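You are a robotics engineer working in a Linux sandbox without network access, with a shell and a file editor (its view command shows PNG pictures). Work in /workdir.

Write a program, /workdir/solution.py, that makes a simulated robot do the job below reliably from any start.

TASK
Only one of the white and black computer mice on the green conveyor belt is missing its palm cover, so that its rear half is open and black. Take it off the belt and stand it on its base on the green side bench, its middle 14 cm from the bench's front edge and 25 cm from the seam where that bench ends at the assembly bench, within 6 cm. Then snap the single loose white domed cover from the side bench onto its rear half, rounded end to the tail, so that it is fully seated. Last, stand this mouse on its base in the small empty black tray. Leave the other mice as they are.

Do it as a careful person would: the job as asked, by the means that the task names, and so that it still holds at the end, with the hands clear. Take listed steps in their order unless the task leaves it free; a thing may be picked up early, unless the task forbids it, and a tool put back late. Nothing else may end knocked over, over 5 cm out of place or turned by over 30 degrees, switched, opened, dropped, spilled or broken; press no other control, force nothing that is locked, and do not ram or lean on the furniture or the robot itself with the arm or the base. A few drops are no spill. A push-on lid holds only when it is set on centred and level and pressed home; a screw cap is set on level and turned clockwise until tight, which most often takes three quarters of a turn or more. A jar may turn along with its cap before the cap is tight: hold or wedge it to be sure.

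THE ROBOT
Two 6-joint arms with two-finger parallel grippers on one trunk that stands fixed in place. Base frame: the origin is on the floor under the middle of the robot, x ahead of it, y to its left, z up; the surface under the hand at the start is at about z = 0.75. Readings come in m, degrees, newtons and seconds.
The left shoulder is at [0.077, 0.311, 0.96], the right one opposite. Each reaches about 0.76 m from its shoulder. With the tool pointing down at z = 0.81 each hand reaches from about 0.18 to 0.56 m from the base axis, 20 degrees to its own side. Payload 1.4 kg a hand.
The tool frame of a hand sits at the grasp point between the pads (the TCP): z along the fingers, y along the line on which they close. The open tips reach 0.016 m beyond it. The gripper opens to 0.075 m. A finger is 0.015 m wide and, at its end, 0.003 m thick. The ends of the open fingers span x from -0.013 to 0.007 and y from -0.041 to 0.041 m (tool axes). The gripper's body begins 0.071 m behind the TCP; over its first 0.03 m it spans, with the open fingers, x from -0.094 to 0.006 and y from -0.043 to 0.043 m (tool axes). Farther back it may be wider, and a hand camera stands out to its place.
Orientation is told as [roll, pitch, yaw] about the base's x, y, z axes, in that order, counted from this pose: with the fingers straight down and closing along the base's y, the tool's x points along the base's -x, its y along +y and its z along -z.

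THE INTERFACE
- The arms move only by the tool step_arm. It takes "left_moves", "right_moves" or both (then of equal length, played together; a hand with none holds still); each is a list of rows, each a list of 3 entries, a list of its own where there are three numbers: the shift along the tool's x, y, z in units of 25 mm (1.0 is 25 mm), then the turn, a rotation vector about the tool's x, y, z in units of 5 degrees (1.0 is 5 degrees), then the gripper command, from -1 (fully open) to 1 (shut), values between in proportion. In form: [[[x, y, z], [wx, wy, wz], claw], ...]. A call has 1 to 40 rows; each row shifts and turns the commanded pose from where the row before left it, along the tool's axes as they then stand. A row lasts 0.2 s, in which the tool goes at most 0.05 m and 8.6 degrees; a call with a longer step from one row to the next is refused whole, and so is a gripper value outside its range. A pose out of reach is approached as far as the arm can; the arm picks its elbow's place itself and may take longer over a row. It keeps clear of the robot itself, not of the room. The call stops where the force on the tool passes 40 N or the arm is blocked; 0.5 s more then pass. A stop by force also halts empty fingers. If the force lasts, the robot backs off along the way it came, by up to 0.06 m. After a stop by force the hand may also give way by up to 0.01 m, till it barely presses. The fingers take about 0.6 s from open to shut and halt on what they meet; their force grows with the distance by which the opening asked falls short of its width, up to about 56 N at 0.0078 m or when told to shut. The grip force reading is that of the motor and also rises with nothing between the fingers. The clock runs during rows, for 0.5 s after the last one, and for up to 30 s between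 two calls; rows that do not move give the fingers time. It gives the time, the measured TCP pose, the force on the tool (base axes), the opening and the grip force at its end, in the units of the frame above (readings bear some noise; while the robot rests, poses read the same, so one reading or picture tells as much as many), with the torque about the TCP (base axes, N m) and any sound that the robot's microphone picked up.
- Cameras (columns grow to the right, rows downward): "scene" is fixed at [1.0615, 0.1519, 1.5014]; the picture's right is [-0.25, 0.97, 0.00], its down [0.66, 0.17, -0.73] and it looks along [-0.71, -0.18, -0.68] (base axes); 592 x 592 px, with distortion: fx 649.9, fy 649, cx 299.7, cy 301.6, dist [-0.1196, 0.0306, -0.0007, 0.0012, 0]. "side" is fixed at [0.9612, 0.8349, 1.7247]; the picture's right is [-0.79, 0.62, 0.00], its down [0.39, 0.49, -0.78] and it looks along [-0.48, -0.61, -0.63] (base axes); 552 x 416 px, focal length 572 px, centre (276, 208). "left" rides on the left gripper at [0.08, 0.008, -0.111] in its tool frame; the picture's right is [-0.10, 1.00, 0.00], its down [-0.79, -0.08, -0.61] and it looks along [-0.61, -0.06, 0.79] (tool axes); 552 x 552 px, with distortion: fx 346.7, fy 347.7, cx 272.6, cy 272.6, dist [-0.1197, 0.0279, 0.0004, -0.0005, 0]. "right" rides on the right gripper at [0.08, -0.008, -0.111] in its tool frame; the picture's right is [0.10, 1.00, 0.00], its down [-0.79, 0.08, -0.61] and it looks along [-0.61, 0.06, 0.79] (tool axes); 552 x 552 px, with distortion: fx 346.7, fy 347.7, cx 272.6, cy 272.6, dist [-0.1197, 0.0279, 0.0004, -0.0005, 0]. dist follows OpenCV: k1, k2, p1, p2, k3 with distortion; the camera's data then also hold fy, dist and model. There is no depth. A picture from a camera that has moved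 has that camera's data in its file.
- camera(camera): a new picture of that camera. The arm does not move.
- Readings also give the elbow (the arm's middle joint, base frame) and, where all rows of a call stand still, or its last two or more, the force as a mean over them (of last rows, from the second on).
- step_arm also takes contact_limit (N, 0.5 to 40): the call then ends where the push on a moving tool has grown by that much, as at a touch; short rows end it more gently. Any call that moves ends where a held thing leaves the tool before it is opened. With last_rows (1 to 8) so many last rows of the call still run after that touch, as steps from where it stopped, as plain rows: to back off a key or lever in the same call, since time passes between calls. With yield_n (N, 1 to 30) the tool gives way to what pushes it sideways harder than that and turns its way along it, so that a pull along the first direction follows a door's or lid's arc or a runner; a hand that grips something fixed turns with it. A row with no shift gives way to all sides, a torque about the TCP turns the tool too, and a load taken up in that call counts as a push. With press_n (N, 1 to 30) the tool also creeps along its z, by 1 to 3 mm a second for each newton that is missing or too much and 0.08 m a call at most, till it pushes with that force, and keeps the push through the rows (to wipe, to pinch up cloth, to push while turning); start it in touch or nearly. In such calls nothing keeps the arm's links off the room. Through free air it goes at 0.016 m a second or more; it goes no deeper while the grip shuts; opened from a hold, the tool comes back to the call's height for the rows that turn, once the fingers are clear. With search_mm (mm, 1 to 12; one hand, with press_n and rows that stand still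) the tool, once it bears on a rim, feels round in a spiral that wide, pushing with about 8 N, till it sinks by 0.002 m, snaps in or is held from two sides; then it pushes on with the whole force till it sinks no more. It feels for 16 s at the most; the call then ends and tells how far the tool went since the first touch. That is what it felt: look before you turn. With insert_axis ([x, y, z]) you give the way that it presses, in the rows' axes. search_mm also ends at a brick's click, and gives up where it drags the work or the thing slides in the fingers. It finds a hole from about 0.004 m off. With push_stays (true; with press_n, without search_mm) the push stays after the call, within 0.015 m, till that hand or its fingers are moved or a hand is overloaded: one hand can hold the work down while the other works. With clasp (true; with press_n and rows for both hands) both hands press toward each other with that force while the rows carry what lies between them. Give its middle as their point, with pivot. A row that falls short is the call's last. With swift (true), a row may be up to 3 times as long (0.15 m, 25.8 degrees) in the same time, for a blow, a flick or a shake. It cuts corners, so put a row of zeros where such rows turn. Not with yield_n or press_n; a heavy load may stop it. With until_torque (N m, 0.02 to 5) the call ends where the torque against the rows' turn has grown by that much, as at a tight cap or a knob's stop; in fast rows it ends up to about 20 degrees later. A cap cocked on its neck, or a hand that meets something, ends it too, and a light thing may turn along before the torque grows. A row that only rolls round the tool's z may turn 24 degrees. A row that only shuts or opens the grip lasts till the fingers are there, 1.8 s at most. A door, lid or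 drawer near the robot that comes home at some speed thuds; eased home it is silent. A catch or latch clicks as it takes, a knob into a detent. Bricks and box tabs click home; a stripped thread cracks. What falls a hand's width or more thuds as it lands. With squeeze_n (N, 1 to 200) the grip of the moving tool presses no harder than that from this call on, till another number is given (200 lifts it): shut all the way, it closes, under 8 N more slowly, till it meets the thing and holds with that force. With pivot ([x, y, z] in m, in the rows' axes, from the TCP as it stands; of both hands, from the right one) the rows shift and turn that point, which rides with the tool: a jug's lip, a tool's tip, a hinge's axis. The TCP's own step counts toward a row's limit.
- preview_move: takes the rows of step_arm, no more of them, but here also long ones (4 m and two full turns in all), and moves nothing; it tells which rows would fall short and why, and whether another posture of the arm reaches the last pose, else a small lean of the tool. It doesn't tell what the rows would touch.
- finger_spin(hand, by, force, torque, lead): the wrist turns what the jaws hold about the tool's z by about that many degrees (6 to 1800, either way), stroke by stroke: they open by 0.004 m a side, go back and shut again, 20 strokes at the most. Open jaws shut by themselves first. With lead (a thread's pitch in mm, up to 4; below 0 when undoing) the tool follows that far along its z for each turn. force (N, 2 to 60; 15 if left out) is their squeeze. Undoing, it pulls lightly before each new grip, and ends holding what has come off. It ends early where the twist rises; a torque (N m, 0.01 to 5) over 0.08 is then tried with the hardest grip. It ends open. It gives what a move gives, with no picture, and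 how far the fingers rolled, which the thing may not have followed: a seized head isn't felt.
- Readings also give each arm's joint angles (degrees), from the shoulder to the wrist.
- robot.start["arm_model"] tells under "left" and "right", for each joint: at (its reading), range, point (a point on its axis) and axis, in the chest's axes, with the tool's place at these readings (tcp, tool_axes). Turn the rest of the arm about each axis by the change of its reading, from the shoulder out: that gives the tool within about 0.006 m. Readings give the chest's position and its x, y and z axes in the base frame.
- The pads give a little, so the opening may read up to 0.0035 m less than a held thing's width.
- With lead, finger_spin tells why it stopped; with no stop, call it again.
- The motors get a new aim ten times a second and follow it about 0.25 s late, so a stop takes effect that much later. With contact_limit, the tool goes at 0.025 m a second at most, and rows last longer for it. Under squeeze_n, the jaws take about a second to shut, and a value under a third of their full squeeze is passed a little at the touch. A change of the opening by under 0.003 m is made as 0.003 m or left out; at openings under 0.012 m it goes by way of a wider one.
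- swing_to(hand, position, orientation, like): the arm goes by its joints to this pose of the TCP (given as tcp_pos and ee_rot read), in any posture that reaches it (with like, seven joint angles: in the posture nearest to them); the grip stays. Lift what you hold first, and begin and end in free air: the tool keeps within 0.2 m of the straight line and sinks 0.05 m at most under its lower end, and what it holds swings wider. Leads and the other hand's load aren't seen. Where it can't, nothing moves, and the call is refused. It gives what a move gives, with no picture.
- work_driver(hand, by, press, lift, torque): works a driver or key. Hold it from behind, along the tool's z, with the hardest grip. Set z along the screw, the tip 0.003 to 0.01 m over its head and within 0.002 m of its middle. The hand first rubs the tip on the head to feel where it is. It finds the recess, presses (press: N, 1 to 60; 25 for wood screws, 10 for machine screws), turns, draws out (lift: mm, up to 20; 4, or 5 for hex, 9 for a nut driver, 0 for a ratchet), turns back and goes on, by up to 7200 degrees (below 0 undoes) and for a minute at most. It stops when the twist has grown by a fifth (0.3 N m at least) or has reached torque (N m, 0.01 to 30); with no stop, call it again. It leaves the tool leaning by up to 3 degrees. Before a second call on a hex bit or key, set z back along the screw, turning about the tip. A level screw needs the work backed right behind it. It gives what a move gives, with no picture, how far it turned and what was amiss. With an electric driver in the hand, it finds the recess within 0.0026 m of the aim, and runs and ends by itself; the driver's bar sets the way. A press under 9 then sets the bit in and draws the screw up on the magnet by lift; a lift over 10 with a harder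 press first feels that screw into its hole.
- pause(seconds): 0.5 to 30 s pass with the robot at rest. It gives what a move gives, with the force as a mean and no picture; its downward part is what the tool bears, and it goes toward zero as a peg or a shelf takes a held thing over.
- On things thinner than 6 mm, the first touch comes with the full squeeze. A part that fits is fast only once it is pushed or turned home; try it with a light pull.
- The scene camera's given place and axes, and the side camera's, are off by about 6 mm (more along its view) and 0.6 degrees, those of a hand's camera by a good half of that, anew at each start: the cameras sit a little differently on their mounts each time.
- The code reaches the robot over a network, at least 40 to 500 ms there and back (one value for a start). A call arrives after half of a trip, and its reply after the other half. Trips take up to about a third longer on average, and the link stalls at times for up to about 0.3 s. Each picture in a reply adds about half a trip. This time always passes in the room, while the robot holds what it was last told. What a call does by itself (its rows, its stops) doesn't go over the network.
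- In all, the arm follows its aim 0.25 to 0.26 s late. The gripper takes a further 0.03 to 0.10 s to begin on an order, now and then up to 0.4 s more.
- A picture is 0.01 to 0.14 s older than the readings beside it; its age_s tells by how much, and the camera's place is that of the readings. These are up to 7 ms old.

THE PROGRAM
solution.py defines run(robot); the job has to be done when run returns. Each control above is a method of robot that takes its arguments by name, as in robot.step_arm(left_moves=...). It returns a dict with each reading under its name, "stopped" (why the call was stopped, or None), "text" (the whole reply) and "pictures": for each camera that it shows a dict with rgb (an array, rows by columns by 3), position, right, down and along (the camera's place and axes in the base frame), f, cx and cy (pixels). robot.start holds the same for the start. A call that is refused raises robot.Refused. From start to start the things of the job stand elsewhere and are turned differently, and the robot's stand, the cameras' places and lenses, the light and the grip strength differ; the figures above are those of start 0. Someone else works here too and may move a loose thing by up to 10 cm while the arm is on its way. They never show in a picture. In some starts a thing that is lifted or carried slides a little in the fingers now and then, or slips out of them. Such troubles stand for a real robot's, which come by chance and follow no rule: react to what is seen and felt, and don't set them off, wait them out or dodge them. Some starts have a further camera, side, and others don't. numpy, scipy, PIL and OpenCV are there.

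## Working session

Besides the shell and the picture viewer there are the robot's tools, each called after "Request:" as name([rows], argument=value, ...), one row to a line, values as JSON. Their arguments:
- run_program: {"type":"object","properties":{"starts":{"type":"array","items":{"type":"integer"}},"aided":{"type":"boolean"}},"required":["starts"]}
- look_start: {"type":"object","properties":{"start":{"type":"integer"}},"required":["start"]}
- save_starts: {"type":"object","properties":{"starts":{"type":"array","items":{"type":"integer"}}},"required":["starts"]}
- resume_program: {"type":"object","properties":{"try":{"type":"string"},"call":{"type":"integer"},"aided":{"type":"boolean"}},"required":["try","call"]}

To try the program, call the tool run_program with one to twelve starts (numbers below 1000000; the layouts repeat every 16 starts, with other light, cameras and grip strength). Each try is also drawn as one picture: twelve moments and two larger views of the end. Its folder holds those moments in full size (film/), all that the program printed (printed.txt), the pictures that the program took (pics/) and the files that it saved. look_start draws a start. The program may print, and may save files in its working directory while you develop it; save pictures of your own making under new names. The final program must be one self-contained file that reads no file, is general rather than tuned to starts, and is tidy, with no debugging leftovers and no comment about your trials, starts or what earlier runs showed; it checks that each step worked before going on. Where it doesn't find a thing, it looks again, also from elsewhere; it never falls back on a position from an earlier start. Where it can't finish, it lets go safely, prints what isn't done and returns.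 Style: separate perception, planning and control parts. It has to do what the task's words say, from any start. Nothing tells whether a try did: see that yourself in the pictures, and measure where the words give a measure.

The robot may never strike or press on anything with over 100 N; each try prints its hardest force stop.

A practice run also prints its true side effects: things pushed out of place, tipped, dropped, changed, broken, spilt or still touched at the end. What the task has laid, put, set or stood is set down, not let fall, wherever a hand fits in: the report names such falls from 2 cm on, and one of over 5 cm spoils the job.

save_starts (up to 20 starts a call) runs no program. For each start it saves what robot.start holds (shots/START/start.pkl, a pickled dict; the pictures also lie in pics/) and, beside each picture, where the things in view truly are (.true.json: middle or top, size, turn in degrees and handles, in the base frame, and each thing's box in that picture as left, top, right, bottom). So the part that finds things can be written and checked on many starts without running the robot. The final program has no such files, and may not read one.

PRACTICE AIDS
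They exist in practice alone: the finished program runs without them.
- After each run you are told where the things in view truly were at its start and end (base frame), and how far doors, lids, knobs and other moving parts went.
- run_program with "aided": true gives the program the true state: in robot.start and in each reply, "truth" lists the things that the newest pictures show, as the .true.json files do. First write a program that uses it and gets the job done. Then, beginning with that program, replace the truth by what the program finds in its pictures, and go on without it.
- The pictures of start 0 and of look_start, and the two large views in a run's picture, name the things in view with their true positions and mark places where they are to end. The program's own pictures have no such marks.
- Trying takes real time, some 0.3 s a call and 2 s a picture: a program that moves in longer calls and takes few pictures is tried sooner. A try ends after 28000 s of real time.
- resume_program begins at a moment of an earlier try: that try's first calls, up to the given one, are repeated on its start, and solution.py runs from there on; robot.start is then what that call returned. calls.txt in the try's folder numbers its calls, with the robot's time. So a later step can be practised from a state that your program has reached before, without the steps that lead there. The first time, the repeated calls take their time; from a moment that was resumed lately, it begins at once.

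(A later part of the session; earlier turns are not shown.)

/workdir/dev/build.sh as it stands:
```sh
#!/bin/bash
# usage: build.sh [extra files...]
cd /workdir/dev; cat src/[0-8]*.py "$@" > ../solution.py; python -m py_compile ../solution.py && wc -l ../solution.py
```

```bash
cd /workdir/dev; cat src/10_geom.py src/20_shapes.py src/30_view.py
```

```text
"""Puts the palm cover on the open mouse from the conveyor belt, and stands the mouse in the black tray.

Perception fits models of the mouse, the cover and the tray to the edges in the pictures. The fixed cameras tell
roughly where things are; each hand's own camera then guides it, which cancels the errors in the arm's readings.
Planning chooses the arm, the grasp and the way for each carry. Control moves one arm and feels for contact.
The job checks every step by sight, grip or sound, and after any trouble it puts the load back and looks again.
"""

from contextlib import suppress

import cv2
import numpy as np
from scipy import fft
from scipy.interpolate import PchipInterpolator
from scipy.spatial import ConvexHull
from scipy.spatial.transform import Rotation

MM = 0.001
UP = np.array([0.0, 0.0, 1.0])
TABLE_HEIGHT = 0.75


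# ======================================================================================
# Geometry: poses are 4 x 4 matrices, lengths are metres, angles are degrees
# ======================================================================================

def pose(position=(0, 0, 0), rotation=None):
    T = np.eye(4)
    T[:3, 3] = position
    if rotation is not None:
        T[:3, :3] = rotation
    return T


def turn(axes, angles):
    return Rotation.from_euler(axes, angles, degrees=True).as_matrix()


def rotvec(R):
    return Rotation.from_matrix(R[:3, :3]).as_rotvec(degrees=True)


def from_rotvec(v):
    return Rotation.from_rotvec(v, degrees=True).as_matrix()


def inv(T):
    return pose(-T[:3, :3].T @ T[:3, 3], T[:3, :3].T)


def apply(T, points):
    return np.asarray(points) @ T[:3, :3].T + T[:3, 3]


def placed(poses, points):
    """The points, as carried along by each of a stack of poses."""
    return points @ np.swapaxes(poses[..., :3, :3], -1, -2) + poses[..., None, :3, 3]


def shifted(T, by):
    return pose(T[:3, 3] + by, T[:3, :3])


def unit(v):
    v = np.asarray(v, float)
    return v / np.maximum(np.linalg.norm(v, axis=-1, keepdims=True), 1e-12)


def wrap(angle):
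    return (angle + 180.0) % 360.0 - 180.0


def yaw_of(T):
    return np.degrees(np.arctan2(T[1, 0], T[0, 0]))


def lean_of(T):
    return np.degrees(np.arccos(np.clip(T[2, 2], -1, 1)))


def flat_pose(x, y, z, yaw):
    return pose((x, y, z), turn("z", yaw))


def level(T):
    """The pose of a thing that stands on the table at the place and with the turn of T."""
    return flat_pose(T[0, 3], T[1, 3], TABLE_HEIGHT, yaw_of(T))


def propped(T):
    """Whether a thing leans more than the arm's errors can explain."""
    return lean_of(T) > 15


def leaned(T, leans):
    return [T @ pose(rotation=turn("xyz", lean)) for lean in leans]


def gap_between(A, B):
    """Distance and angle between two poses."""
    return np.linalg.norm(A[:3, 3] - B[:3, 3]), np.linalg.norm(rotvec(inv(A) @ B))


def close(A, B, distance, angle):
    apart, turned = gap_between(A, B)
    return apart < distance and turned < angle


# ======================================================================================
# Shapes: each thing is a few convex parts. Tables are in millimetres. A thing's frame
# lies on the ground under its middle, with z up and y towards the mouse's tail.
# ======================================================================================

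class Part:
    """A convex body.

    colour: the picture channel in which it stands out, or None if it only hides other parts;
    tone: how it looks from afar; behind: the parts that can hide its outline;
    open_end: the slice of its points that is a cut, not a face; rimmed: that cut is a visible edge.
    """

    def __init__(self, points, colour=None, tone=None, behind=(), open_end=None, rimmed=False):
        grid = np.asarray(points, float) * MM
        self.points = grid.reshape(-1, 3)
        self.coarse = self.points[::5] if len(self.points) > 200 else self.points
        self.colour, self.tone, self.behind = colour, tone, behind
        self.faces = ConvexHull(self.coarse).equations if tone else None
        self.open = np.zeros(len(self.points), bool)
        self.ring = self.inner = None
        if open_end is not None:
            index = np.arange(len(self.points)).reshape(grid.shape[:2])
            self.open[index[open_end]] = True
            if rimmed:
                self.ring, self.inner = index[open_end], index[1 if open_end == 0 else -2]

    def hides(self, points, eye):
        """Which points this body hides from the eye."""
        depth = points @ self.faces[:, :3].T + self.faces[:, 3]
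        slope = (eye - points) @ self.faces[:, :3].T
        crossing = -depth / np.where(slope == 0, 1e-12, slope)
        return np.where(slope < 0, crossing, 0.02).max(1) < np.where(slope > 0, crossing, 1).min(1)


def loft(sections, rings=24, around=33):
    """A dome through sections of: y, half width, lower edge, top, squareness."""
    table = np.array(sections, float)
    k = np.arange(len(table))
    y, w, low, top, n = PchipInterpolator(k, table)(np.linspace(0, k[-1], rings)).T[:, :, None]
    angle = np.linspace(0, np.pi, around)
    c, s = np.cos(angle), np.sin(angle)
    r = (abs(c) ** n + abs(s) ** n) ** (-1 / n)
    return np.stack([w * r * c, y + 0 * c, low + (top - low) * r * s], -1)


def mirrored(points):
    points = np.array(points, float)
    return np.stack([points, points * [-1, 1, 1]], 1)


def rounded_rectangle(half_x, half_y, radius, z):
    angle = np.radians(np.arange(0, 91, 30))
    corner = np.c_[half_x - radius + radius * np.cos(angle), half_y - radius + radius * np.sin(angle), z + 0 * angle]
    return np.concatenate([corner * [sx, sy, 1] for sx in (1, -1) for sy in (1, -1)])


BASE_FRONT = [[12.1, -61.3, 13.6], [20.1, -59.8, 13.6], [26.4, -54.6, 12.4], [30.6, -30.0, 15.4], [14.0, -60.7, 0.1],
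              [19.4, -58.2, 0.8], [25.5, -52.5, 1.4], [27.5, -37.1, 1.7], [32.6, -10.2, 16.0], [30.3, 11.2, 2.0]]
BASE_REAR = [[32.6, 21.8, 14.2], [32.2, 34.2, 11.7], [28.0, 46.2, 10.5], [20.9, 55.2, 9.3], [13.2, 60.9, 8.6],
             [5.0, 63.5, 8.2], [32.6, 20.5, 4.0], [32.0, 32.9, 2.9], [26.9, 44.5, 2.6], [20.5, 54.3, 2.3],
             [12.2, 61.3, 1.9], [3.5, 64.5, 2.0]]
OVER_BASE = ("shell", "strip", "arch", "hump", "cover")
MOUSE_BODY = {
    "base": Part(mirrored(BASE_FRONT + BASE_REAR), "dark", "dark", OVER_BASE),
    "shell": Part(loft([
        [-62.2, 10.6, 18.1, 19.1, 2.3], [-58.7, 20.5, 15.5, 20.2, 3.2], [-56.2, 23.5, 15.6, 21.2, 3.6],
        [-50.3, 28.2, 17.3, 23.1, 3.2], [-24.5, 30.7, 22.4, 31.0, 3.0], [4.0, 31.0, 25.8, 37.4, 3.4]]),
        "white", "white", ("strip", "wheel"), -1, True),
    "slot": Part(mirrored([[4.6, -52.5, 22.2], [4.9, -42.0, 24.8]]), "slot", None, ("wheel",), -1),
    "speed": Part(mirrored([[0.6, -18.3, 33.3], [4.2, -14.3, 34.0], [4.1, -1.9, 36.9], [0.6, 1.3, 37.9]]),
                  "yellow", None, ("wheel",)),
    "strip": Part([[28, -56, 16], [26.4, -50, 22], [31, -47, 13], [32.5, -45, 21.5], [33.4, -19, 18.6],
                   [30, -33.5, 26], [33.5, 3.6, 22], [31, 4, 28]]),
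    "wheel": Part(mirrored([[3, -46.5, 25], [3, -41.6, 31.7], [3, -34.7, 34.3], [3, -28.6, 33.4], [3, -24.6, 30.5]])),
    "arch": Part(loft([[4.2, 32.3, 16.2, 38.3, 3.2], [11.3, 32.3, 16.5, 38.4, 3.0]], 2, 21), "dark", "dark",
                 ("base", "shell", "strip", "wheel", "hump", "cover")),
}
HUMP = Part(mirrored([[24, 14, 16], [12, 13, 33], [12, 30, 30], [12, 44, 23], [22, 40, 13], [13, 50, 12], [9, 55, 15]]),
            None, "dark")
DOME = loft([[15.0, 32.8, 15.6, 39.9, 2.5], [21.9, 32.6, 14.6, 39.8, 2.5], [32.5, 32.2, 13.1, 38.2, 2.6],
             [47.0, 27.5, 11.3, 31.9, 2.6], [56.7, 19.6, 9.8, 24.3, 2.5], [61.5, 12.6, 9.0, 18.2, 2.7],
             [64.0, 5.3, 8.6, 13.2, 2.6]])
SEAT = pose(np.array([0, 38.0, 12.3]) * MM, turn("x", -8.4))    # the seated cover in the mouse's frame

MOUSE_FRONT = dict(MOUSE_BODY, base=Part(mirrored(BASE_FRONT), "dark", "dark", OVER_BASE, slice(-2, None)),
                   arch=Part(MOUSE_BODY["arch"].points / MM, None, "dark"))
OPEN_MOUSE = dict(MOUSE_BODY, hump=HUMP)
WHOLE_MOUSE = dict(MOUSE_BODY, cover=Part(DOME, "white", "white", ("shell", "arch"), 0, True))
COVER = {"cover": Part(apply(inv(SEAT), DOME * MM) / MM, "white", "white", (), 0, True)}
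TRAY = {"tray": Part(np.r_[rounded_rectangle(69, 78.8, 7.5, 17), rounded_rectangle(64.7, 74.7, 4, 0)], "dark", "plain")}
TRAY_FLOOR = 4 * MM

SHAPES = {"open mouse": OPEN_MOUSE, "mouse": WHOLE_MOUSE, "mouse front": MOUSE_FRONT, "cover": COVER, "tray": TRAY}
LOOKALIKE = {"open mouse": WHOLE_MOUSE, "mouse": OPEN_MOUSE}
# The room that a thing takes: half width, half length, corner radius, wall thickness, and its height along y
MOUSE_BLOCK = (33, 63, 24, 99, ((-63, -30, 0, 40, 63), (25, 36, 40, 40, 30)))
BLOCKS = {"open mouse": MOUSE_BLOCK, "mouse": MOUSE_BLOCK,
          "cover": (33, 26, 12, 99, ((0,), (31,))), "tray": (70, 80, 7, 7, ((0,), (20,)))}

FINGER_TIP = [[[6, 0, 16], [6, 2.7, 16], [-4.8, 0, 16], [-4.8, 2.7, 16]],
              [[6.4, 0, -12], [6.4, 7.4, -12], [-28, 0, -12], [-28, 3, -12]]]
FINGER_ROOT = [[6.5, 0, -20], [6.5, 11, -20], [-35, 0, -20], [7, 0, -68], [7, 30, -68], [7, 21, -42],
               [-80, 0, -68], [-80, 20, -68]]
PALM = [[x, y, z] for x in (-94, 7) for y in (-60, 60) for z in (-66, -80)]


class Thing:
    """A loose thing of some kind, its pose T as last seen, and the carries that have been tried with it."""

    def __init__(self, kind, T=None):
        self.kind, self.T, self.tried = kind, T, []


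def fingers(points, gap):
    """Both fingers' points in the tool frame (mm) at this opening."""
    one = np.array(points, float) + [0, gap / MM / 2, 0]
    return one, one * [1, -1, 1]


# ======================================================================================
# Perception: pictures, and the fit of a shape's edges to them
# ======================================================================================

BLOOM = {"white": 0.34, "yellow": 0.43, "dark": 0.14, "slot": -0.19}     # pixels by which a part looks too large
TABLE_GREEN = 85                                                         # its usual level in a picture


def shrunk_colours(rgb):
    return cv2.resize(np.asarray(rgb, np.float32), None, None, 0.125, 0.125, cv2.INTER_AREA).reshape(-1, 3) + 1


def white_balance(rgb):
    """The gains, none below 1, that make the robot's black parts look neutral in a picture."""
    colours = shrunk_colours(rgb)
    r, g, b = colours.T
    greys = colours[(g < 1.6 * r) & (g > 0.75 * r) & (abs(np.log(b / g)) < 0.35)]
    blacks = greys[greys[:, 1] <= np.percentile(greys[:, 1], 30)]
    cast = np.median(blacks / blacks[:, 1:2], 0)
    return cast.max() / cast


def brightened(rgb):
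    """The picture, made brighter if the table is dark in it."""
    r, g, _ = shrunk_colours(rgb).T
    return rgb * np.float32(np.clip(TABLE_GREEN / np.median([*g[g > 1.6 * r], TABLE_GREEN]), 1, 2))


class Camera:
    """One of the robot's cameras, with its colour cast taken out."""

    def __init__(self, robot, name):
        self.robot, self.name = robot, name
        self.gains = white_balance(robot.start["pictures"][name]["rgb"])
        self.first_view = View(robot.start["pictures"][name], self.gains)

    def view(self):
        return View(self.robot.camera(camera=self.name)["pictures"][self.name], self.gains)


class View:
    """One picture with its lens; `T` is the camera's pose as reported."""

    def __init__(self, picture, gains):
        self.rgb = brightened(np.minimum(np.asarray(picture["rgb"], np.float32) * gains, 255))
        axes = np.array([picture["right"], picture["down"], picture["along"]], float).T
        self.T = pose(picture["position"], Rotation.from_matrix(axes).as_matrix())
        self.focal = np.array([picture["f"], picture.get("fy") or picture["f"]], float)
        self.centre = np.array([picture["cx"], picture["cy"]], float)
        dist = picture.get("dist")
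        self.dist = np.zeros(5) if dist is None else np.array(dist, float)
        self.size = np.array(self.rgb.shape[1::-1])
        self.hidden = np.zeros(self.rgb.shape[:2], np.uint8)
        r, g, b = cv2.split(cv2.GaussianBlur(self.rgb, (0, 0), 0.6))
        self.channels = {
            "white": np.minimum(r, b),
            "yellow": np.minimum(r, g) - b,
            "dark": -20 * np.sqrt(np.maximum(g - 0.8 * r, 0) + 4),
            "slot": -np.minimum(r, b),
        }

    def pixels(self, Q):
        """Pixels of points given in the camera's frame."""
        n = Q[..., :2] / np.maximum(Q[..., 2:], 0.01)
        x, y = n[..., 0], n[..., 1]
        r2 = np.minimum(x * x + y * y, 2.0)
        k1, k2, p1, p2, k3 = self.dist
        s = 1 + r2 * (k1 + r2 * (k2 + r2 * k3))
        d = np.stack([x * s + 2 * p1 * x * y + p2 * (r2 + 2 * x * x),
                      y * s + p1 * (r2 + 2 * y * y) + 2 * p2 * x * y], -1)
        return d * self.focal + self.centre

    def rays(self, uv):
        """Directions, in the camera's frame, of the given pixels."""
        K = np.array([[self.focal[0], 0, self.centre[0]], [0, self.focal[1], self.centre[1]], [0, 0, 1]])
        n = cv2.undistortPoints(np.asarray(uv, float).reshape(-1, 1, 2), K, self.dist)[:, 0]
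        return np.c_[n, np.ones(len(n))]

    def shows(self, uv, hidden=None):
        """Which pixels lie in the picture and are not hidden."""
        hidden = self.hidden if hidden is None else hidden
        ij = np.clip(np.round(uv), 0, self.size - 1).astype(int)
        return ((uv > 2) & (uv < self.size - 3)).all(-1) & (hidden[ij[..., 1], ij[..., 0]] == 0)

    def silhouette(self, Q, margin, mask=None):
        """Mask of the convex body with the points Q (camera's frame), grown by a margin in pixels."""
        mask = np.zeros_like(self.hidden) if mask is None else mask
        hull = cv2.convexHull(np.round(np.clip(self.pixels(Q), -3000, 3000)).astype(np.int32))
        cv2.fillConvexPoly(mask, hull, 1)
        if margin:
            cv2.polylines(mask, [hull], True, 1, 2 * int(margin))
        return mask


def sample(image, uv):
    uv = np.asarray(uv, np.float32)
    return cv2.remap(image, uv[..., 0], uv[..., 1], cv2.INTER_LINEAR, borderMode=cv2.BORDER_REPLICATE)


def outline(view, part, T, spacing):
    """Points on a part's visible edges, each as two indices and a blend, with outward normals."""
    Q = apply(T, part.points)
    uv = view.pixels(Q)
    a = cv2.convexHull(uv.astype(np.float32), returnPoints=False)[:, 0]
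    b = np.roll(a, -1)
    normal = unit((uv[b] - uv[a]) @ [[0, -1], [1, 0]])
    normal *= np.sign(np.sum(normal * (uv[a] - uv.mean(0)), 1))[:, None]
    keep = ~(part.open[a] & part.open[b])
    a, b, normal = a[keep], b[keep], normal[keep]
    if part.ring is not None:
        i, j, inner = part.ring[:-1], part.ring[1:], part.inner[:-1]
        surface = unit(np.cross(Q[j] - Q[i], Q[inner] - Q[i]))
        surface *= np.sign(np.sum(surface * (Q[i] - Q.mean(0)), 1))[:, None]
        facing = np.sum(surface * unit(Q[i]), 1) < -0.12
        across = unit((uv[j] - uv[i]) @ [[0, -1], [1, 0]])
        across *= np.sign(np.sum(across * (uv[i] - uv[inner]), 1))[:, None]
        a, b, normal = np.r_[a, i[facing]], np.r_[b, j[facing]], np.r_[normal, across[facing]]
    length = np.minimum(np.linalg.norm(uv[b] - uv[a], axis=1), 600)
    ends = np.cumsum(length)
    along = np.arange(spacing / 2, ends[-1] if len(ends) else 0, spacing)
    k = np.searchsorted(ends, along)
    return a[k], b[k], 1 - (ends[k] - along) / length[k], normal[k]


def find_edges(view, shape, T, reach, spacing=3.0):
    """Searches the picture across each edge of a shape whose pose in the camera's frame is T.

    Returns one record for each part: where its edge points are, and where they were found.
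    The reach counts in grains: a grain is a pixel, or half a millimetre where that is more.
    """
    steps = np.arange(-reach - 1.5, reach + 1.51, 0.5)
    records = []
    for name, part in shape.items():
        if part.colour is None:
            continue
        a, b, t, normal = outline(view, part, T, spacing)
        points = part.points[a] + t[:, None] * (part.points[b] - part.points[a])
        uv = view.pixels(apply(T, points))
        hidden = view.hidden.copy()
        for other in part.behind:
            if other in shape:
                view.silhouette(apply(T, shape[other].points), 2, hidden)
        keep = view.shows(uv, hidden)
        for other in ("shell", "arch", "hump", "cover"):
            if other in shape and other != name and not (other == "shell" and name in ("slot", "speed")):
                keep &= ~shape[other].hides(points, inv(T)[:3, 3])
        if not keep.any():
            continue
        a, b, t, normal, points, uv = (v[keep] for v in (a, b, t, normal, points, uv))
        grain = np.clip(0.5 * MM * view.focal[0] / apply(T, points)[:, 2], 1, 3)
        across = normal * grain[:, None]
        line = uv[:, None] + steps[None, :, None] * across[:, None]
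        side = normal[:, None, ::-1] * [1.0, -1.0]
        profile = sum(sample(view.channels[part.colour], line + s * side) for s in (-1, 0, 1)) / 3
        fall = profile[:, :-4] - profile[:, 4:]
        if part.colour == "white":      # in the hand's shade it may be darker than what lies behind it
            fall = np.where(profile[:, :-4] > 60, abs(fall), fall)
        offsets = steps[2:-2]
        peak = (fall[:, 1:-1] >= fall[:, :-2]) & (fall[:, 1:-1] > fall[:, 2:])
        merit = np.sqrt(np.maximum(fall[:, 1:-1], 0)) * peak * np.exp(-0.5 * (offsets[1:-1] / reach) ** 2)
        k = merit.argmax(1) + 1
        rows = np.arange(len(k))
        before, top, after = fall[rows, k - 1], fall[rows, k], fall[rows, k + 1]
        offset = offsets[k] + 0.25 * (before - after) / np.minimum(before - 2 * top + after, -1e-6)
        strength = np.clip((top - 6) / 24, 0, 1) * (merit.max(1) > 0)
        offset = np.where(strength > 0, offset, 0)
        records.append(dict(name=name, a=a, b=b, t=t, points=points, normal=normal / grain[:, None],
                            found=uv + offset[:, None] * across - BLOOM[part.colour] * normal, strength=strength))
    return records
```

```bash
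cd /workdir/dev; cat src/31_fit.py src/32_locate.py src/33_bench.py src/40_kin.py
```

```text
class Fit:
    """A thing's pose T in the camera's frame, and how well the picture bears it out."""

    def __init__(self, T, support, count):
        self.T, self.support, self.count = T, support, count

    def good(self, support=0.7):
        return self.count >= 25 and self.support >= support


def nudge(d):
    return pose(d[3:] * MM, from_rotvec(d[:3]))


def fit_shape(view, shape, T0, doubt, reaches=(9, 7, 5, 4, 3, 2, 2), spacing=3.0):
    """Moves a shape from T0 until its edges lie on the picture's.

    doubt: how far T0 may be off, about (degrees) and along (mm) the thing's axes.
    """
    d, prior = np.zeros(6), 1 / np.array(doubt, float) ** 2
    miss = strength = np.zeros(0)
    for reach in reaches:
        records = find_edges(view, shape, T0 @ nudge(d), reach, spacing)
        if not records:
            return Fit(T0, 0.0, 0)
        points, normal, found, strength = (np.concatenate([r[key] for r in records])
                                           for key in ("points", "normal", "found", "strength"))

        def misses(step):
            return np.sum((view.pixels(apply(T0 @ nudge(step), points)) - found) * normal, 1)

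        miss = misses(d)
        J = np.stack([(misses(d + 0.01 * e) - miss) / 0.01 for e in np.eye(6)], 1)
        for width in (reach / 2, reach / 3, reach / 4):
            w = strength / (1 + (miss / max(width, 0.5)) ** 2)
            step = -np.linalg.solve(J.T @ (J * w[:, None]) + np.diag(prior), J.T @ (w * miss) + prior * d)
            d, miss = d + step, miss + J @ step
    return Fit(T0 @ nudge(d), float(np.mean((strength > 0.1) & (abs(miss) < 1.0))), len(miss))


# ======================================================================================
# Perception: searching a picture for a thing that rests on the table
# ======================================================================================

def ramp(value, low, high):
    return np.clip((value - low) / (high - low), 0, 1)


def greenness(r, g):
    return ramp((g - r) / (g + r + 15), 0.08, 0.19)


TONES = {"white": 0, "dark": 1, "green": 2, "plain": 3}


def tone_map(view, scale):
    """How far each pixel of the shrunk picture is of each tone; 0.4 where it is hidden."""
    size = tuple(np.round(view.size * scale).astype(int))
    r, g, _ = cv2.split(cv2.GaussianBlur(view.rgb, (0, 0), 0.8))
    green = greenness(r, g)
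    bright = ramp(r, 85, 135)
    tones = np.dstack([(1 - green) * bright, (1 - green) * (1 - bright), green, 1 - green])
    tones[view.hidden > 0] = 0.4
    return cv2.resize(tones, size, interpolation=cv2.INTER_AREA)


def scale_for(view, distance):
    """How much to shrink the picture, so that a pixel covers 2.6 mm at this distance."""
    return min(1.0, distance / view.focal[0] / (2.6 * MM))


def regions_of(view, shape, T, scale):
    """The (tone, mask) regions that a shape at T and the green around it fill, and the pixel of their corner."""
    parts = [(name, apply(T, p.coarse), p.tone) for name, p in shape.items() if p.tone]
    parts.sort(key=lambda part: (part[0] != "base", -np.linalg.norm(part[1].mean(0))))
    hulls = [(view.pixels(Q) + 0.5) * scale - 0.5 for _, Q, _ in parts]
    every = np.concatenate(hulls)
    corner = np.floor(every.min(0)).astype(int) - 5
    width, height = np.ceil(every.max(0)).astype(int) + 6 - corner
    if max(width, height) > 250:
        return [], corner
    label = np.zeros((height, width), np.uint8)
    for k, hull in enumerate(hulls):
        cv2.fillConvexPoly(label, cv2.convexHull(np.round((hull - corner) * 8).astype(np.int32)), k + 1, 8, 3)
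    regions = [("green", (cv2.dilate(label, np.ones((7, 7))) > 0) & (label == 0)),
               ("dark", np.isin(label, [k + 1 for k, part in enumerate(parts) if part[2] == "dark"]))]
    regions += [(part[2], label == k + 1) for k, part in enumerate(parts) if part[2] != "dark"]
    return [(TONES[tone], mask) for tone, mask in regions if mask.any()], corner


def resemblance(view, shape, T):
    """From 0 to 1, how well the tones in sight match a shape whose pose in the camera's frame is T."""
    scale = scale_for(view, np.linalg.norm(T[:3, 3]))
    tones = tone_map(view, scale)
    regions, corner = regions_of(view, shape, T, scale)
    scores = []
    for tone, mask in regions:
        uv = np.argwhere(mask)[:, ::-1] + corner
        uv = uv[view.shows((uv + 0.5) / scale - 0.5)]
        if len(uv) > 5:
            scores.append(tones[uv[:, 1], uv[:, 0], tone].mean())
    return float(np.mean(scores)) if len(scores) > 1 else 0.0


def correlate(window, regions):
    """The mean match of the regions at each shift within a window of the tone map."""
    weights = np.zeros((*regions[0][1].shape, len(TONES)), np.float32)
    for tone, mask in regions:
        weights[mask, tone] = 1 / (mask.sum() * len(regions))
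    used = sorted({tone for tone, _ in regions})
    size = [fft.next_fast_len(n, True) for n in window.shape[:2]]
    spectrum = fft.rfft2(window[..., used], size, (0, 1)) * fft.rfft2(weights[..., used], size, (0, 1)).conj()
    rows, columns, _ = np.subtract(window.shape, weights.shape) + 1
    return fft.irfft2(spectrum.sum(2), size)[:rows, :columns]


def search(view, shape, guess, radius, yaws):
    """Rough poses, on the plane of the guess and within a radius of it, that resemble the shape; best first."""
    to_camera = inv(view.T) @ guess
    camera = inv(to_camera)
    distance = np.linalg.norm(camera[:3, 3])
    scale, pad = scale_for(view, distance), 260
    tones = cv2.copyMakeBorder(tone_map(view, scale), pad, pad, pad, pad, cv2.BORDER_CONSTANT, value=(0.4,) * 4)
    needed = TONES["white" if any(p.tone == "white" for p in shape.values()) else "plain"]
    cell = float(np.clip(0.15 * distance, 0.05, 0.12))
    steps = cell * np.arange(-np.round(radius / cell), np.round(radius / cell) + 1)
    hits = []
    for spot in ((x, y, 0) for x in steps for y in steps if np.hypot(x, y) < radius + cell):
        Q = apply(to_camera, spot)
        uv = view.pixels(Q)
        if Q[2] < 0.06 or (uv < -20).any() or (uv > view.size + 20).any():
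            continue
        per_metre = view.focal[0] * scale / Q[2]
        slide, near = min(int(0.7 * cell * per_metre) + 1, 60), min(int((0.7 * cell + 0.04) * per_metre), 200)
        u, v = np.round(uv * scale).astype(int) + pad
        if (tones[v - near:v + near, u - near:u + near, needed] > 0.6).sum() < 15:
            continue
        for yaw in yaws:
            regions, corner = regions_of(view, shape, to_camera @ flat_pose(*spot, yaw), scale)
            if not regions:
                continue
            (u, v), (rows, columns) = corner + pad - slide, np.add(regions[0][1].shape, 2 * slide)
            window = tones[max(v, 0):v + rows, max(u, 0):u + columns]
            if window.shape[:2] != (rows, columns):
                continue
            _, score, _, at = cv2.minMaxLoc(correlate(window, regions))
            ray = camera[:3, :3] @ view.rays(uv + (np.array(at) - slide) / scale)[0]
            if score > 0.52 and ray[2] < -0.05:
                place = camera[:3, 3] - ray * camera[2, 3] / ray[2]
                if np.linalg.norm(place) < radius:
                    hits.append((score, guess @ flat_pose(*place, yaw)))
    best = []
    for _, T in sorted(hits, key=lambda hit: -hit[0]):
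        if all(np.linalg.norm(T[:3, 3] - other[:3, 3]) > 0.035 for other in best):
            best.append(T)
    return best


UPRIGHT = [(0, 0, 0)]
LEANING = [(pitch, roll, 0) for pitch in (-12, 0, 12) for roll in (-32, -16, 0, 16, 32)]


def find_all(view, kind, guess, radius, spread=180, leans=UPRIGHT):
    """The poses (base frame) of the things of a kind within a radius and a turn of the guess; clearest first.

    In a wide search a mouse must clearly be of this kind; at its known place it must not clearly be of the other.
    """
    shape, to_camera = SHAPES[kind], inv(view.T)
    spread = min(spread, 90) if kind == "tray" else spread
    far = view.T[2, 3] > TABLE_HEIGHT + 0.55
    settings = ((0.2, 0.2, 15, 10, 10, 1.2), (5, 4, 3, 2, 2), 1.5) if far else ((4, 4, 8, 10, 10, 8),)
    support, margin = (0.75, 0.06) if radius > 0.05 else (0.62, -0.06)
    found = []
    for T in search(view, shape, guess, radius, np.arange(-spread, spread + 1, 15))[:8]:
        fits = [fit_shape(view, shape, start, *settings) for start in leaned(to_camera @ T, leans)]
        fit = max(fits, key=lambda fit: fit.support)
        own = resemblance(view, shape, fit.T) if fit.good(support) else 0.0
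        if own > 0.6 and (kind not in LOOKALIKE or resemblance(view, LOOKALIKE[kind], fit.T) < own - margin):
            found.append((own + fit.support, view.T @ fit.T))
    best = []
    for _, T in sorted(found, key=lambda entry: -entry[0]):
        if all(gap_between(T, other)[0] > 0.04 for other in best):
            best.append(T)
    return best


def track(view, kind, guess, held=False):
    """The pose (base frame) of a thing that is within some millimetres of the guess, or None.

    A held thing is taken to lie in the fingers as before, unless the picture clearly says otherwise.
    """
    shape, T = SHAPES[kind], inv(view.T) @ guess
    near = fit_shape(view, shape, T, (2, 2, 3, 4, 4, 4), (6, 4, 3, 2, 2))
    wide = fit_shape(view, shape, T, (3, 3, 6, 8, 8, 8), (20, 15, 11, 8, 6, 4, 3, 2, 2))
    fit = wide if wide.support > near.support + 0.03 else near
    if held:
        still = fit_shape(view, shape, T, (0.15, 0.15, 0.5, 0.2, 0.2, 0.2), (3, 2, 2))
        if still.good(max(0.35, fit.support - 0.15)):
            return view.T @ still.T
    return view.T @ fit.T if fit.good(0.55) else None


def shows_cover(view, cover, mouse):
    """Whether the picture is white where a cover should be, going by the front shell of the mouse beside it."""
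    dome, shell = (view.channels["white"][view.silhouette(apply(inv(view.T) @ T, part.points), 0) > 0]
                   for part, T in ((COVER["cover"], cover), (MOUSE_BODY["shell"], mouse)))
    return len(dome) > 0 and len(shell) > 0 and np.percentile(dome, 65) > 0.45 * np.percentile(shell, 75)


def find_cover_by(view, mouse):
    """The pose (base frame) of a cover that lies on or leans against the rear of a mouse, or None."""
    to_camera = inv(view.T)
    view.silhouette(apply(to_camera @ mouse, MOUSE_BODY["shell"].points), 3, view.hidden)
    places = search(view, COVER, mouse @ pose((0, 0.04, 0.006)), 0.09, np.arange(-180, 180, 20))[:3]
    leans = [(pitch, roll, 0) for pitch in (0, -18) for roll in (-14, 0, 14)] + [(-8, 0, 20), (-8, 0, -20)]
    guesses = [guess for T in places for guess in leaned(T, leans)]
    guesses += [mouse @ SEAT @ flat_pose(0, y * MM, -0.3 * y * MM, yaw) for y in (0, 12, 24) for yaw in (-15, 0, 15)]
    fits = [fit_shape(view, COVER, to_camera @ T, (12, 12, 15, 10, 10, 8)) for T in guesses]
    fits = [fit for fit in fits if fit.good(0.85) and shows_cover(view, view.T @ fit.T, mouse)]
    return view.T @ max(fits, key=lambda fit: fit.support + resemblance(view, COVER, fit.T)).T if fits else None


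def mask_out(view, kind, T):
    """Marks what a thing at T (base frame) covers in the picture as hidden."""
    for part in SHAPES[kind].values():
        view.silhouette(apply(inv(view.T) @ T, part.points), 3, view.hidden)


# ======================================================================================
# Perception: the side bench's front edge and its seam
# ======================================================================================

def plan_view(view, frame, xs, ys):
    """Brightness and greenness of the table on a grid in a frame that lies on it, and where that is in sight."""
    Q = apply(inv(view.T) @ frame, np.stack(np.broadcast_arrays(xs[:, None], ys[None, :], 0.0), -1))
    uv = view.pixels(Q)
    r, g, _ = cv2.split(sample(view.rgb, uv))
    return g, greenness(r, g), view.shows(uv) & (Q[..., 2] > 0.05)


def find_front_edge(view):
    """A frame on the edge where the green top begins, x pointing across the bench; None if it is not in sight."""
    xs, ys = np.arange(0.05, 0.45, 2 * MM), np.arange(-0.35, 0.35, 5 * MM)
    best = (0.2 / (5 * MM), None)
    for yaw in np.arange(-15, 15.1, 0.5):
        frame = flat_pose(0, 0, TABLE_HEIGHT, yaw)
        _, green, seen = plan_view(view, frame, xs, ys)
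        rise = ((green[6:] - green[:-6]) * (seen[6:] & seen[:-6])).sum(1)
        rise = np.convolve(rise, [0.2] * 5, "same")
        if rise.max() > best[0]:
            best = (rise.max(), frame @ pose((xs[3 + rise.argmax()], 0, 0)))
    return best[1]


def find_seam(view, edge):
    """A point of the thin dark line that crosses the green top from its front edge, or None."""
    xs, ys = np.arange(-0.11, 0.11, 2 * MM), np.arange(-0.4, 0.2, 0.5 * MM)
    lines = []
    for yaw in np.arange(-7, 7.1, 0.35):
        frame = edge @ flat_pose(0.14, 0, 0, yaw)
        bright, green, seen = plan_view(view, frame, xs, ys)
        bright = np.log(cv2.blur(bright, (3, 5)) + 5)
        plain = cv2.erode((seen & (cv2.blur(green, (11, 3)) > 0.6)).astype(np.uint8), np.ones((1, 25)))[:, 8:-8]
        dip = np.minimum(bright[:, :-16], bright[:, 16:]) - bright[:, 8:-8]
        depth = (np.clip(dip, -0.1, 0.1) * plain).sum(0) / np.maximum(plain.sum(0), 0.6 * len(xs))
        lines += [(depth[k], apply(frame, (0, ys[8 + k], 0))) for k in np.argsort(depth)[-30:]]
    depth, point = max(lines, key=lambda line: line[0])
    rival = max([d for d, p in lines if np.linalg.norm(p - point) > 0.02], default=0.0)
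    return point if depth > max(0.03, 3 * rival) else None


def find_bench(views):
    """The side bench's frame: at the corner of its front edge and its seam, x across it and y along it; or None."""
    edges = [edge for edge in map(find_front_edge, views) if edge is not None]
    if not edges:
        return None
    edge = flat_pose(*np.median([e[:3, 3] for e in edges], 0), np.median([yaw_of(e) for e in edges]))
    seams = [apply(inv(edge), point)[1] for point in (find_seam(view, edge) for view in views) if point is not None]
    return edge @ pose((0, np.median(seams), 0)) if seams else None


# ======================================================================================
# Planning: the arms' kinematics. Joints: swing, shoulder, elbow, wrist pitch, roll, spin
# ======================================================================================

SIDES = ("left", "right")
ARM_FOOT = {"left": np.array([0.06, 0.3]), "right": np.array([0.06, -0.3])}
SHOULDER_OUT, SHOULDER_HEIGHT = 0.02, 0.96
UPPER_ARM, FOREARM, WRIST_LINK = 0.264, 0.2522, 0.074
ELBOW_STRAIGHT = 13.76
LONGEST_STRETCH, STEADY_STRETCH = 0.5149, 0.5115    # from shoulder to wrist; a straighter arm can't be steered finely
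WRIST_TO_TCP = np.array([0.044, 0.0, 0.1663])
DOWN = np.diag([-1.0, 1.0, -1.0])
JOINT_LOW = np.array([-140, -88, 22, -88, -88, -118])
JOINT_HIGH = np.array([140, 118, 160, 88, 88, 118])
STAND_FRONT, STAND_TOP = 0.155, 0.832       # the robot keeps its hands out of this block
SHOULDER_RADIUS = 0.056                     # and out of this ball
HAND_CORNERS = np.array([[0, 45, 28, 15], [0, -45, 28, 15], [0, 58, -40, 17], [0, -58, -40, 17],
                         [-75, 50, -68, 19], [-75, -50, -68, 19], [80, 0, -111, 34]]) * MM     # centre and radius


def solve_arm(side, T):
    """The joint angles for a tool pose or a stack of them, and the stretch that it takes.

    If that is too long, the angles are those of an arm that points the right way and falls short.
    """
    wrist = T[..., :3, 3] - T[..., :3, :3] @ WRIST_TO_TCP
    dx, dy = wrist[..., 0] - ARM_FOOT[side][0], wrist[..., 1] - ARM_FOOT[side][1]
    swing = np.arctan2(dy, dx)
    c, s, R = np.cos(swing)[..., None], np.sin(swing)[..., None], T[..., :3, :3] @ DOWN
    ahead, across = c * R[..., 0, :] + s * R[..., 1, :], c * R[..., 1, :] - s * R[..., 0, :]
    pitch = np.arctan2(ahead[..., 2], R[..., 2, 2])
    roll, spin = -np.arcsin(np.clip(across[..., 2], -1, 1)), np.arctan2(across[..., 0], across[..., 1])
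    out = np.hypot(dx, dy) + WRIST_LINK * np.sin(pitch) - SHOULDER_OUT
    up = wrist[..., 2] + WRIST_LINK * np.cos(pitch) - SHOULDER_HEIGHT
    stretch = np.hypot(out, up)
    span = np.clip(stretch, 0.05, STEADY_STRETCH)
    bend = np.arccos((span ** 2 - UPPER_ARM ** 2 - FOREARM ** 2) / (2 * UPPER_ARM * FOREARM))
    upper = np.arctan2(out, up) - np.arctan2(FOREARM * np.sin(bend), UPPER_ARM + FOREARM * np.cos(bend))
    elbow = bend + np.radians(ELBOW_STRAIGHT)
    return np.degrees(np.stack([swing, upper, elbow, pitch + np.pi - upper - elbow, roll, spin], -1)), stretch


def joints_for(side, T):
    return solve_arm(side, T)[0]


def tool_at(side, q):
    swing, upper, elbow, flex, roll, spin = q
    pitch = upper + elbow + flex - 180
    angles = np.radians([upper, upper + elbow - ELBOW_STRAIGHT, pitch])
    links = np.array([UPPER_ARM, FOREARM, -WRIST_LINK])
    wrist = turn("z", swing) @ [SHOULDER_OUT + links @ np.sin(angles), 0, SHOULDER_HEIGHT + links @ np.cos(angles)]
    R = turn("z", swing) @ turn("YXZ", [pitch, roll, spin]) @ DOWN
    return pose(wrist + [*ARM_FOOT[side], 0] + R @ WRIST_TO_TCP, R)


def joint_room(side, T):
    """What is left at a pose to the nearest limit, below 0 beyond it: degrees of a joint, or millimetres
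    of the arm's stretch or of the hand's way to the robot's body."""
    q, stretch = solve_arm(side, T)
    corners = placed(T, HAND_CORNERS[:, :3])
    off_stand = np.maximum(corners[..., 0] - STAND_FRONT, corners[..., 2] - STAND_TOP)
    off_shoulder = np.linalg.norm(corners - [*ARM_FOOT[side], SHOULDER_HEIGHT], axis=-1) - SHOULDER_RADIUS
    off_body = np.minimum(off_stand, off_shoulder) - HAND_CORNERS[:, 3]
    return np.min([np.minimum(q - JOINT_LOW, JOINT_HIGH - q).min(-1),
                   (LONGEST_STRETCH - stretch) / MM, off_body.min(-1) / MM], 0)


def straight_path(side, A, B, shares):
    """Poses from A to B on a straight line, turning about the vertical the way that the wrist allows."""
    _, _, z, w = Rotation.from_matrix(B[:3, :3] @ A[:3, :3].T).as_quat()
    change = joints_for(side, B) - joints_for(side, A)
    by_joints = change[0] + change[5]
    twist = by_joints + wrap(2 * np.degrees(np.arctan2(z, w)) - by_joints)
    rest = rotvec(A[:3, :3].T @ turn("z", -twist) @ B[:3, :3])
    return [pose(A[:3, 3] + s * (B[:3, 3] - A[:3, 3]), turn("z", s * twist) @ A[:3, :3] @ from_rotvec(s * rest))
            for s in shares]
```

```bash
cd /workdir/dev; pkill -f t52.py; tail -n 5 t52.txt; cat > faults.py <<'EOF'
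FAULTS = {4: ('drop', 'cover', 0.6), 5: ('drop', 'cover', 0.7), 6: ('drop', 'cover', 0.65), 7: ('drop', 'cover', 0.75),
          9: ('drop', 'cover', 0.55), 12: ('drop', 'cover', 0.7)}
EOF
./build.sh tail.py fault.py faults.py
```

```text
115 bench 2 bench 9 | scene mice 2 t 8 o 14 c 8 | side mice 2 t 14 o 8 c 10
116 bench 13 bench 9 | scene mice 2 t 11 o 12 c 10 | side mice 2 t 8 o 14 c 10
117 bench 26 bench 27 | scene mice 2 t 9 o 13 c 17 | side mice 2 t 16 o 10 c miss
118 bench 23 bench 27 | scene mice 2 t 23 o 14 c 23 | side mice 2 t 7 o 10 c 10
119 bench 14 bench 21 | scene mice 2 t 27 o 23 c 27 | side mice 2 t 14 o 13 c 10
1773 ../solution.py
```

Request:
run_program(starts=[4,5,6,7,9,12,218,122,142,213,111,159])

```text
start 4: the program ran to its end; ended at 479 s after 174 calls; force stops 0; side effects: none; picture: runs/050_start4/film.png
truly, at the start (base frame, m): loose-covered mouse middle [0.577, 0.2, 0.772], turned -74.0 degrees; side bench top [0.34, 0.13, 0.75], turned -90.0 degrees; black tray top [0.292, -0.299, 0.754], turned 143.0 degrees; bag of light guides middle [0.355, 0.55, 0.798], turned -90.0 degrees; white palm cover middle [0.34, -0.02, 0.762], turned -90.0 degrees; black parts tray middle [0.292, -0.299, 0.76], turned 143.0 degrees; frosted light guide middle [0.515, -0.165, 0.757], turned -81.0 degrees; left mouse button middle [0.554, 0.689, 0.78], turned to -0.0 degrees (shut 0.0, open 1.0); frosted light guide middle [0.53, -0.188, 0.759], turned 0.0 degrees; right mouse button middle [0.574, 0.368, 0.78], turned to -0.0 degrees (shut 0.0, open 1.0); frosted light guide middle [0.545, -0.189, 0.758], turned -134.0 degrees; frosted light guide middle [0.543, -0.175, 0.752], turned -157.0 degrees; frosted light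 guide middle [0.548, -0.201, 0.76], turned -110.0 degrees; frosted light guide middle [0.555, -0.214, 0.77], turned -180.0 degrees; scroll wheel middle [0.566, 0.35, 0.777], turned to -0.0 degrees (shut 0.0, open 360.0); right mouse button middle [0.562, 0.724, 0.78], turned to -0.0 degrees (shut 0.0, open 1.0)
truly, at the end (base frame, m): loose-covered mouse middle [0.349, 0.134, 0.769], turned -137.0 degrees; side bench top [0.34, 0.13, 0.75], turned -90.0 degrees; black tray top [0.292, -0.299, 0.754], turned 143.0 degrees; bag of light guides middle [0.355, 0.55, 0.798], turned -90.0 degrees; black parts tray middle [0.292, -0.299, 0.76], turned 143.0 degrees; right mouse button middle [0.574, 0.368, 0.78], turned to -0.0 degrees (shut 0.0, open 1.0); scroll wheel middle [0.566, 0.35, 0.777], turned to -0.0 degrees (shut 0.0, open 360.0); right mouse button middle [0.344, 0.166, 0.777], turned to -0.0 degrees (shut 0.0, open 1.0); left mouse button middle [0.574, 0.332, 0.78], turned to -0.0 degrees (shut 0.0, open 1.0); scroll wheel middle [0.325, 0.159, 0.774], turned to -0.0 degrees (shut 0.0, open 360.0); yellow speed button middle [0.591, 0.35, 0.787], slid to -0.0 (shut 0.0, open 0.001); left mouse button middle [0.554, 0.689, 0.78], turned to -0.0 degrees (shut 0.0, open 1.0); yellow speed button middle [0.342, 0.141, 0.784], slid to -0.0 (shut 0.0, open 0.001); left mouse button middle [0.317, 0.141, 0.777], turned to -0.0 degrees (shut 0.0, open 1.0); finished mouse middle [0.601, 0.35, 0.772], turned -90.0 degrees; frosted light guide middle [0.611, 0.35, 0.781], turned -90.0 degrees
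truly, parts that move: left mouse button turns from 0 (shut) to 1 (open) degrees: -0 at the start, -0 to -0 on the way, -0 at the end; right mouse button turns from 0 (shut) to 1 (open) degrees: -0 at the start, -0 to -0 on the way, -0 at the end; scroll wheel turns from 0 (shut) to 360 (open) degrees: -0 at the start, -0 to -0 on the way, -0 at the end; right mouse button turns from 0 (shut) to 1 (open) degrees: -0 at the start, -0 to -0 on the way, -0 at the end; right mouse button turns from 0 (shut) to 1 (open) degrees: -0 at the start, -0 to -0 on the way, -0 at the end; left mouse button turns from 0 (shut) to 1 (open) degrees: -0 at the start, -0 to -0 on the way, -0 at the end; yellow speed button slides from 0 (shut) to 1 (open) mm: -0 at the start, -0 to -0 on the way, -0 at the end; left mouse button turns from 0 (shut) to 1 (open) degrees: -0 at the start, -0 to -0 on the way, -0 at the end
Looking again, because injected drop
Looking again, because the cover is not on the mouse
Looking again, because the cover is not on the mouse
Looking again, because the cover is not on the mouse
Looking again, because the cover is not on the mouse
Looking again, because the cover is not on the mouse
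Looking again, because the cover is not on the mouse
Looking again, because the cover is not on th

start 5: the program ran to its end; ended at 377 s after 187 calls; force stops 0; side effects: none; picture: runs/050_start5/film.png
truly, at the start (base frame, m): loose-covered mouse middle [0.636, 0.129, 0.772], turned -155.0 degrees; side bench top [0.34, 0.08, 0.75], turned -90.0 degrees; black tray top [0.35, -0.358, 0.754], turned -168.0 degrees; black parts tray middle [0.35, -0.358, 0.76], turned -168.0 degrees; white palm cover middle [0.34, -0.07, 0.762], turned -90.0 degrees; frosted light guide middle [0.515, -0.215, 0.757], turned -81.0 degrees; frosted light guide middle [0.53, -0.238, 0.759], turned 0.0 degrees; frosted light guide middle [0.545, -0.239, 0.758], turned -134.0 degrees; frosted light guide middle [0.548, -0.251, 0.76], turned -110.0 degrees; frosted light guide middle [0.555, -0.264, 0.77], turned -180.0 degrees; frosted light guide middle [0.543, -0.225, 0.752], turned -157.0 degrees; frosted light guide middle [0.556, -0.268, 0.761], turned -111.0 degrees; frosted light guide middle [0.57, -0.252, 0.767], turned 52.0 degrees; frosted light guide middle [0.562, -0.274, 0.754], turned -131.0 degrees; frosted light guide middle [0.57, -0.275, 0.762], turned -8.0 degrees; frosted light guide middle [0.587, -0.265, 0.763], turned 95.0 degrees
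truly, at the end (base frame, m): loose-covered mouse middle [0.355, -0.357, 0.773], turned 12.0 degrees; side bench top [0.34, 0.08, 0.75], turned -90.0 degrees; black tray top [0.35, -0.358, 0.754], turned -168.0 degrees; bag of light guides middle [0.355, 0.5, 0.798], turned -90.0 degrees; right mouse button middle [0.343, -0.387, 0.781], turned to -0.0 degrees (shut 0.0, open 1.0); yellow speed button middle [0.357, -0.366, 0.788], slid to -0.0 (shut 0.0, open 0.001); scroll wheel middle [0.362, -0.391, 0.778], turned to 0.0 degrees (shut 0.0, open 360.0); left mouse button middle [0.378, -0.379, 0.781], turned to -0.0 degrees (shut 0.0, open 1.0); frosted light guide middle [0.353, -0.347, 0.782], turned 12.0 degrees; yellow thumb button middle [0.388, -0.363, 0.776], slid to -0.0 (shut 0.0, open 0.001); white palm cover middle [0.347, -0.319, 0.778], turned 11.0 degrees; black parts tray middle [0.35, -0.358, 0.76], turned -168.0 degrees; right mouse button middle [0.574, 0.318, 0.78], turned to -0.0 degrees (shut 0.0, open 1.0); scroll wheel middle [0.566, 0.3, 0.777], turned to -0.0 degrees (shut 0.0, open 360.0); frosted light guide middle [0.53, -0.238, 0.759], turned 0.0 degrees; frosted light guide middle [0.556, -0.268, 0.761], turned -111.0 degrees
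truly, parts that move: right mouse button turns from 0 (shut) to 1 (open) degrees: -0 at the start, -0 to -0 on the way, -0 at the end; scroll wheel turns from 0 (shut) to 360 (open) degrees: -0 at the start, -0 to -0 on the way, 0 at the end; left mouse button turns from 0 (shut) to 1 (open) degrees: -0 at the start, -0 to -0 on the way, -0 at the end; yellow speed button slides from 0 (shut) to 1 (open) mm: -0 at the start, -0 to -0 on the way, -0 at the end; left mouse button turns from 0 (shut) to 1 (open) degrees: -0 at the start, -0 to -0 on the way, -0 at the end; scroll wheel turns from 0 (shut) to 360 (open) degrees: -0 at the start, -0 to -0 on the way, -0 at the end; scroll wheel turns from 0 (shut) to 360 (open) degrees: -0 at the start, -0 to -0 on the way, -0 at the end; right mouse button turns from 0 (shut) to 1 (open) degrees: -0 at the start, -0 to -0 on the way, -0 at the end
Looking again, because injected drop
Done.
end 187 t=376

start 6: the program ran to its end; ended at 331 s after 198 calls; force stops 0; side effects: none; picture: runs/050_start6/film.png
truly, at the start (base frame, m): loose-covered mouse middle [0.694, 0.196, 0.772], turned 77.0 degrees; side bench top [0.39, 0.13, 0.75], turned -90.0 degrees; black tray top [0.414, -0.223, 0.754], turned 88.0 degrees; bag of light guides middle [0.405, 0.55, 0.798], turned -90.0 degrees; white palm cover middle [0.39, -0.02, 0.762], turned -90.0 degrees; black parts tray middle [0.414, -0.223, 0.76], turned 88.0 degrees; frosted light guide middle [0.565, -0.165, 0.757], turned -81.0 degrees; frosted light guide middle [0.58, -0.188, 0.759], turned 0.0 degrees; frosted light guide middle [0.593, -0.175, 0.752], turned -157.0 degrees; frosted light guide middle [0.595, -0.189, 0.758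], turned -134.0 degrees; frosted light guide middle [0.598, -0.201, 0.76], turned -110.0 degrees; frosted light guide middle [0.605, -0.214, 0.77], turned -180.0 degrees; frosted light guide middle [0.606, -0.218, 0.761], turned -111.0 degrees; left mouse button middle [0.608, 0.026, 0.78], turned to -0.0 degrees (shut 0.0, open 1.0); scroll wheel middle [0.605, 0.046, 0.777], turned to -0.0 degrees (shut 0.0, open 360.0); frosted light guide middle [0.62, -0.202, 0.767], turned 52.0 degrees
truly, at the end (base frame, m): loose-covered mouse middle [0.413, -0.222, 0.773], turned 96.0 degrees; side bench top [0.39, 0.13, 0.75], turned -90.0 degrees; black tray top [0.414, -0.223, 0.754], turned 88.0 degrees; bag of light guides middle [0.405, 0.55, 0.798], turned -90.0 degrees; white palm cover middle [0.374, -0.226, 0.778], turned 96.0 degrees; frosted light guide middle [0.402, -0.223, 0.782], turned 96.0 degrees; yellow speed button middle [0.422, -0.221, 0.788], slid to -0.0 (shut 0.0, open 0.001); right mouse button middle [0.441, -0.237, 0.781], turned to -0.0 degrees (shut 0.0, open 1.0); black parts tray middle [0.414, -0.223, 0.76], turned 88.0 degrees; scroll wheel middle [0.447, -0.218, 0.778], turned to -0.0 degrees (shut 0.0, open 360.0); left mouse button middle [0.437, -0.201, 0.781], turned to -0.0 degrees (shut 0.0, open 1.0); yellow thumb button middle [0.422, -0.19, 0.776], slid to -0.0 (shut 0.0, open 0.001); scroll wheel middle [0.616, 0.35, 0.777], turned to -0.0 degrees (shut 0.0, open 360.0); right mouse button middle [0.624, 0.368, 0.78], turned to -0.0 degrees (shut 0.0, open 1.0); left mouse button middle [0.624, 0.332, 0.78], turned to -0.0 degrees (shut 0.0, open 1.0); yellow speed button middle [0.641, 0.35, 0.787], slid to -0.0 (shut 0.0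, open 0.001)
truly, parts that move: left mouse button turns from 0 (shut) to 1 (open) degrees: -0 at the start, -0 to -0 on the way, -0 at the end; scroll wheel turns from 0 (shut) to 360 (open) degrees: -0 at the start, -0 to -0 on the way, -0 at the end; right mouse button turns from 0 (shut) to 1 (open) degrees: -0 at the start, -0 to -0 on the way, -0 at the end; yellow speed button slides from 0 (shut) to 1 (open) mm: -0 at the start, -0 to -0 on the way, -0 at the end; yellow thumb button slides from 0 (shut) to 1 (open) mm: -0 at the start, -0 to -0 on the way, -0 at the end; left mouse button turns from 0 (shut) to 1 (open) degrees: -0 at the start, -0 to -0 on the way, -0 at the end; scroll wheel turns from 0 (shut) to 360 (open) degrees: -0 at the start, -0 to -0 on the way, -0 at the end; left mouse button turns from 0 (shut) to 1 (open) degrees: -0 at the start, -0 to -0 on the way, -0 at the end
Looking again, because injected drop
Done.
end 198 t=331

start 7: the program ran to its end; ended at 690 s after 219 calls; force stops 0; side effects: none; picture: runs/050_start7/film.png
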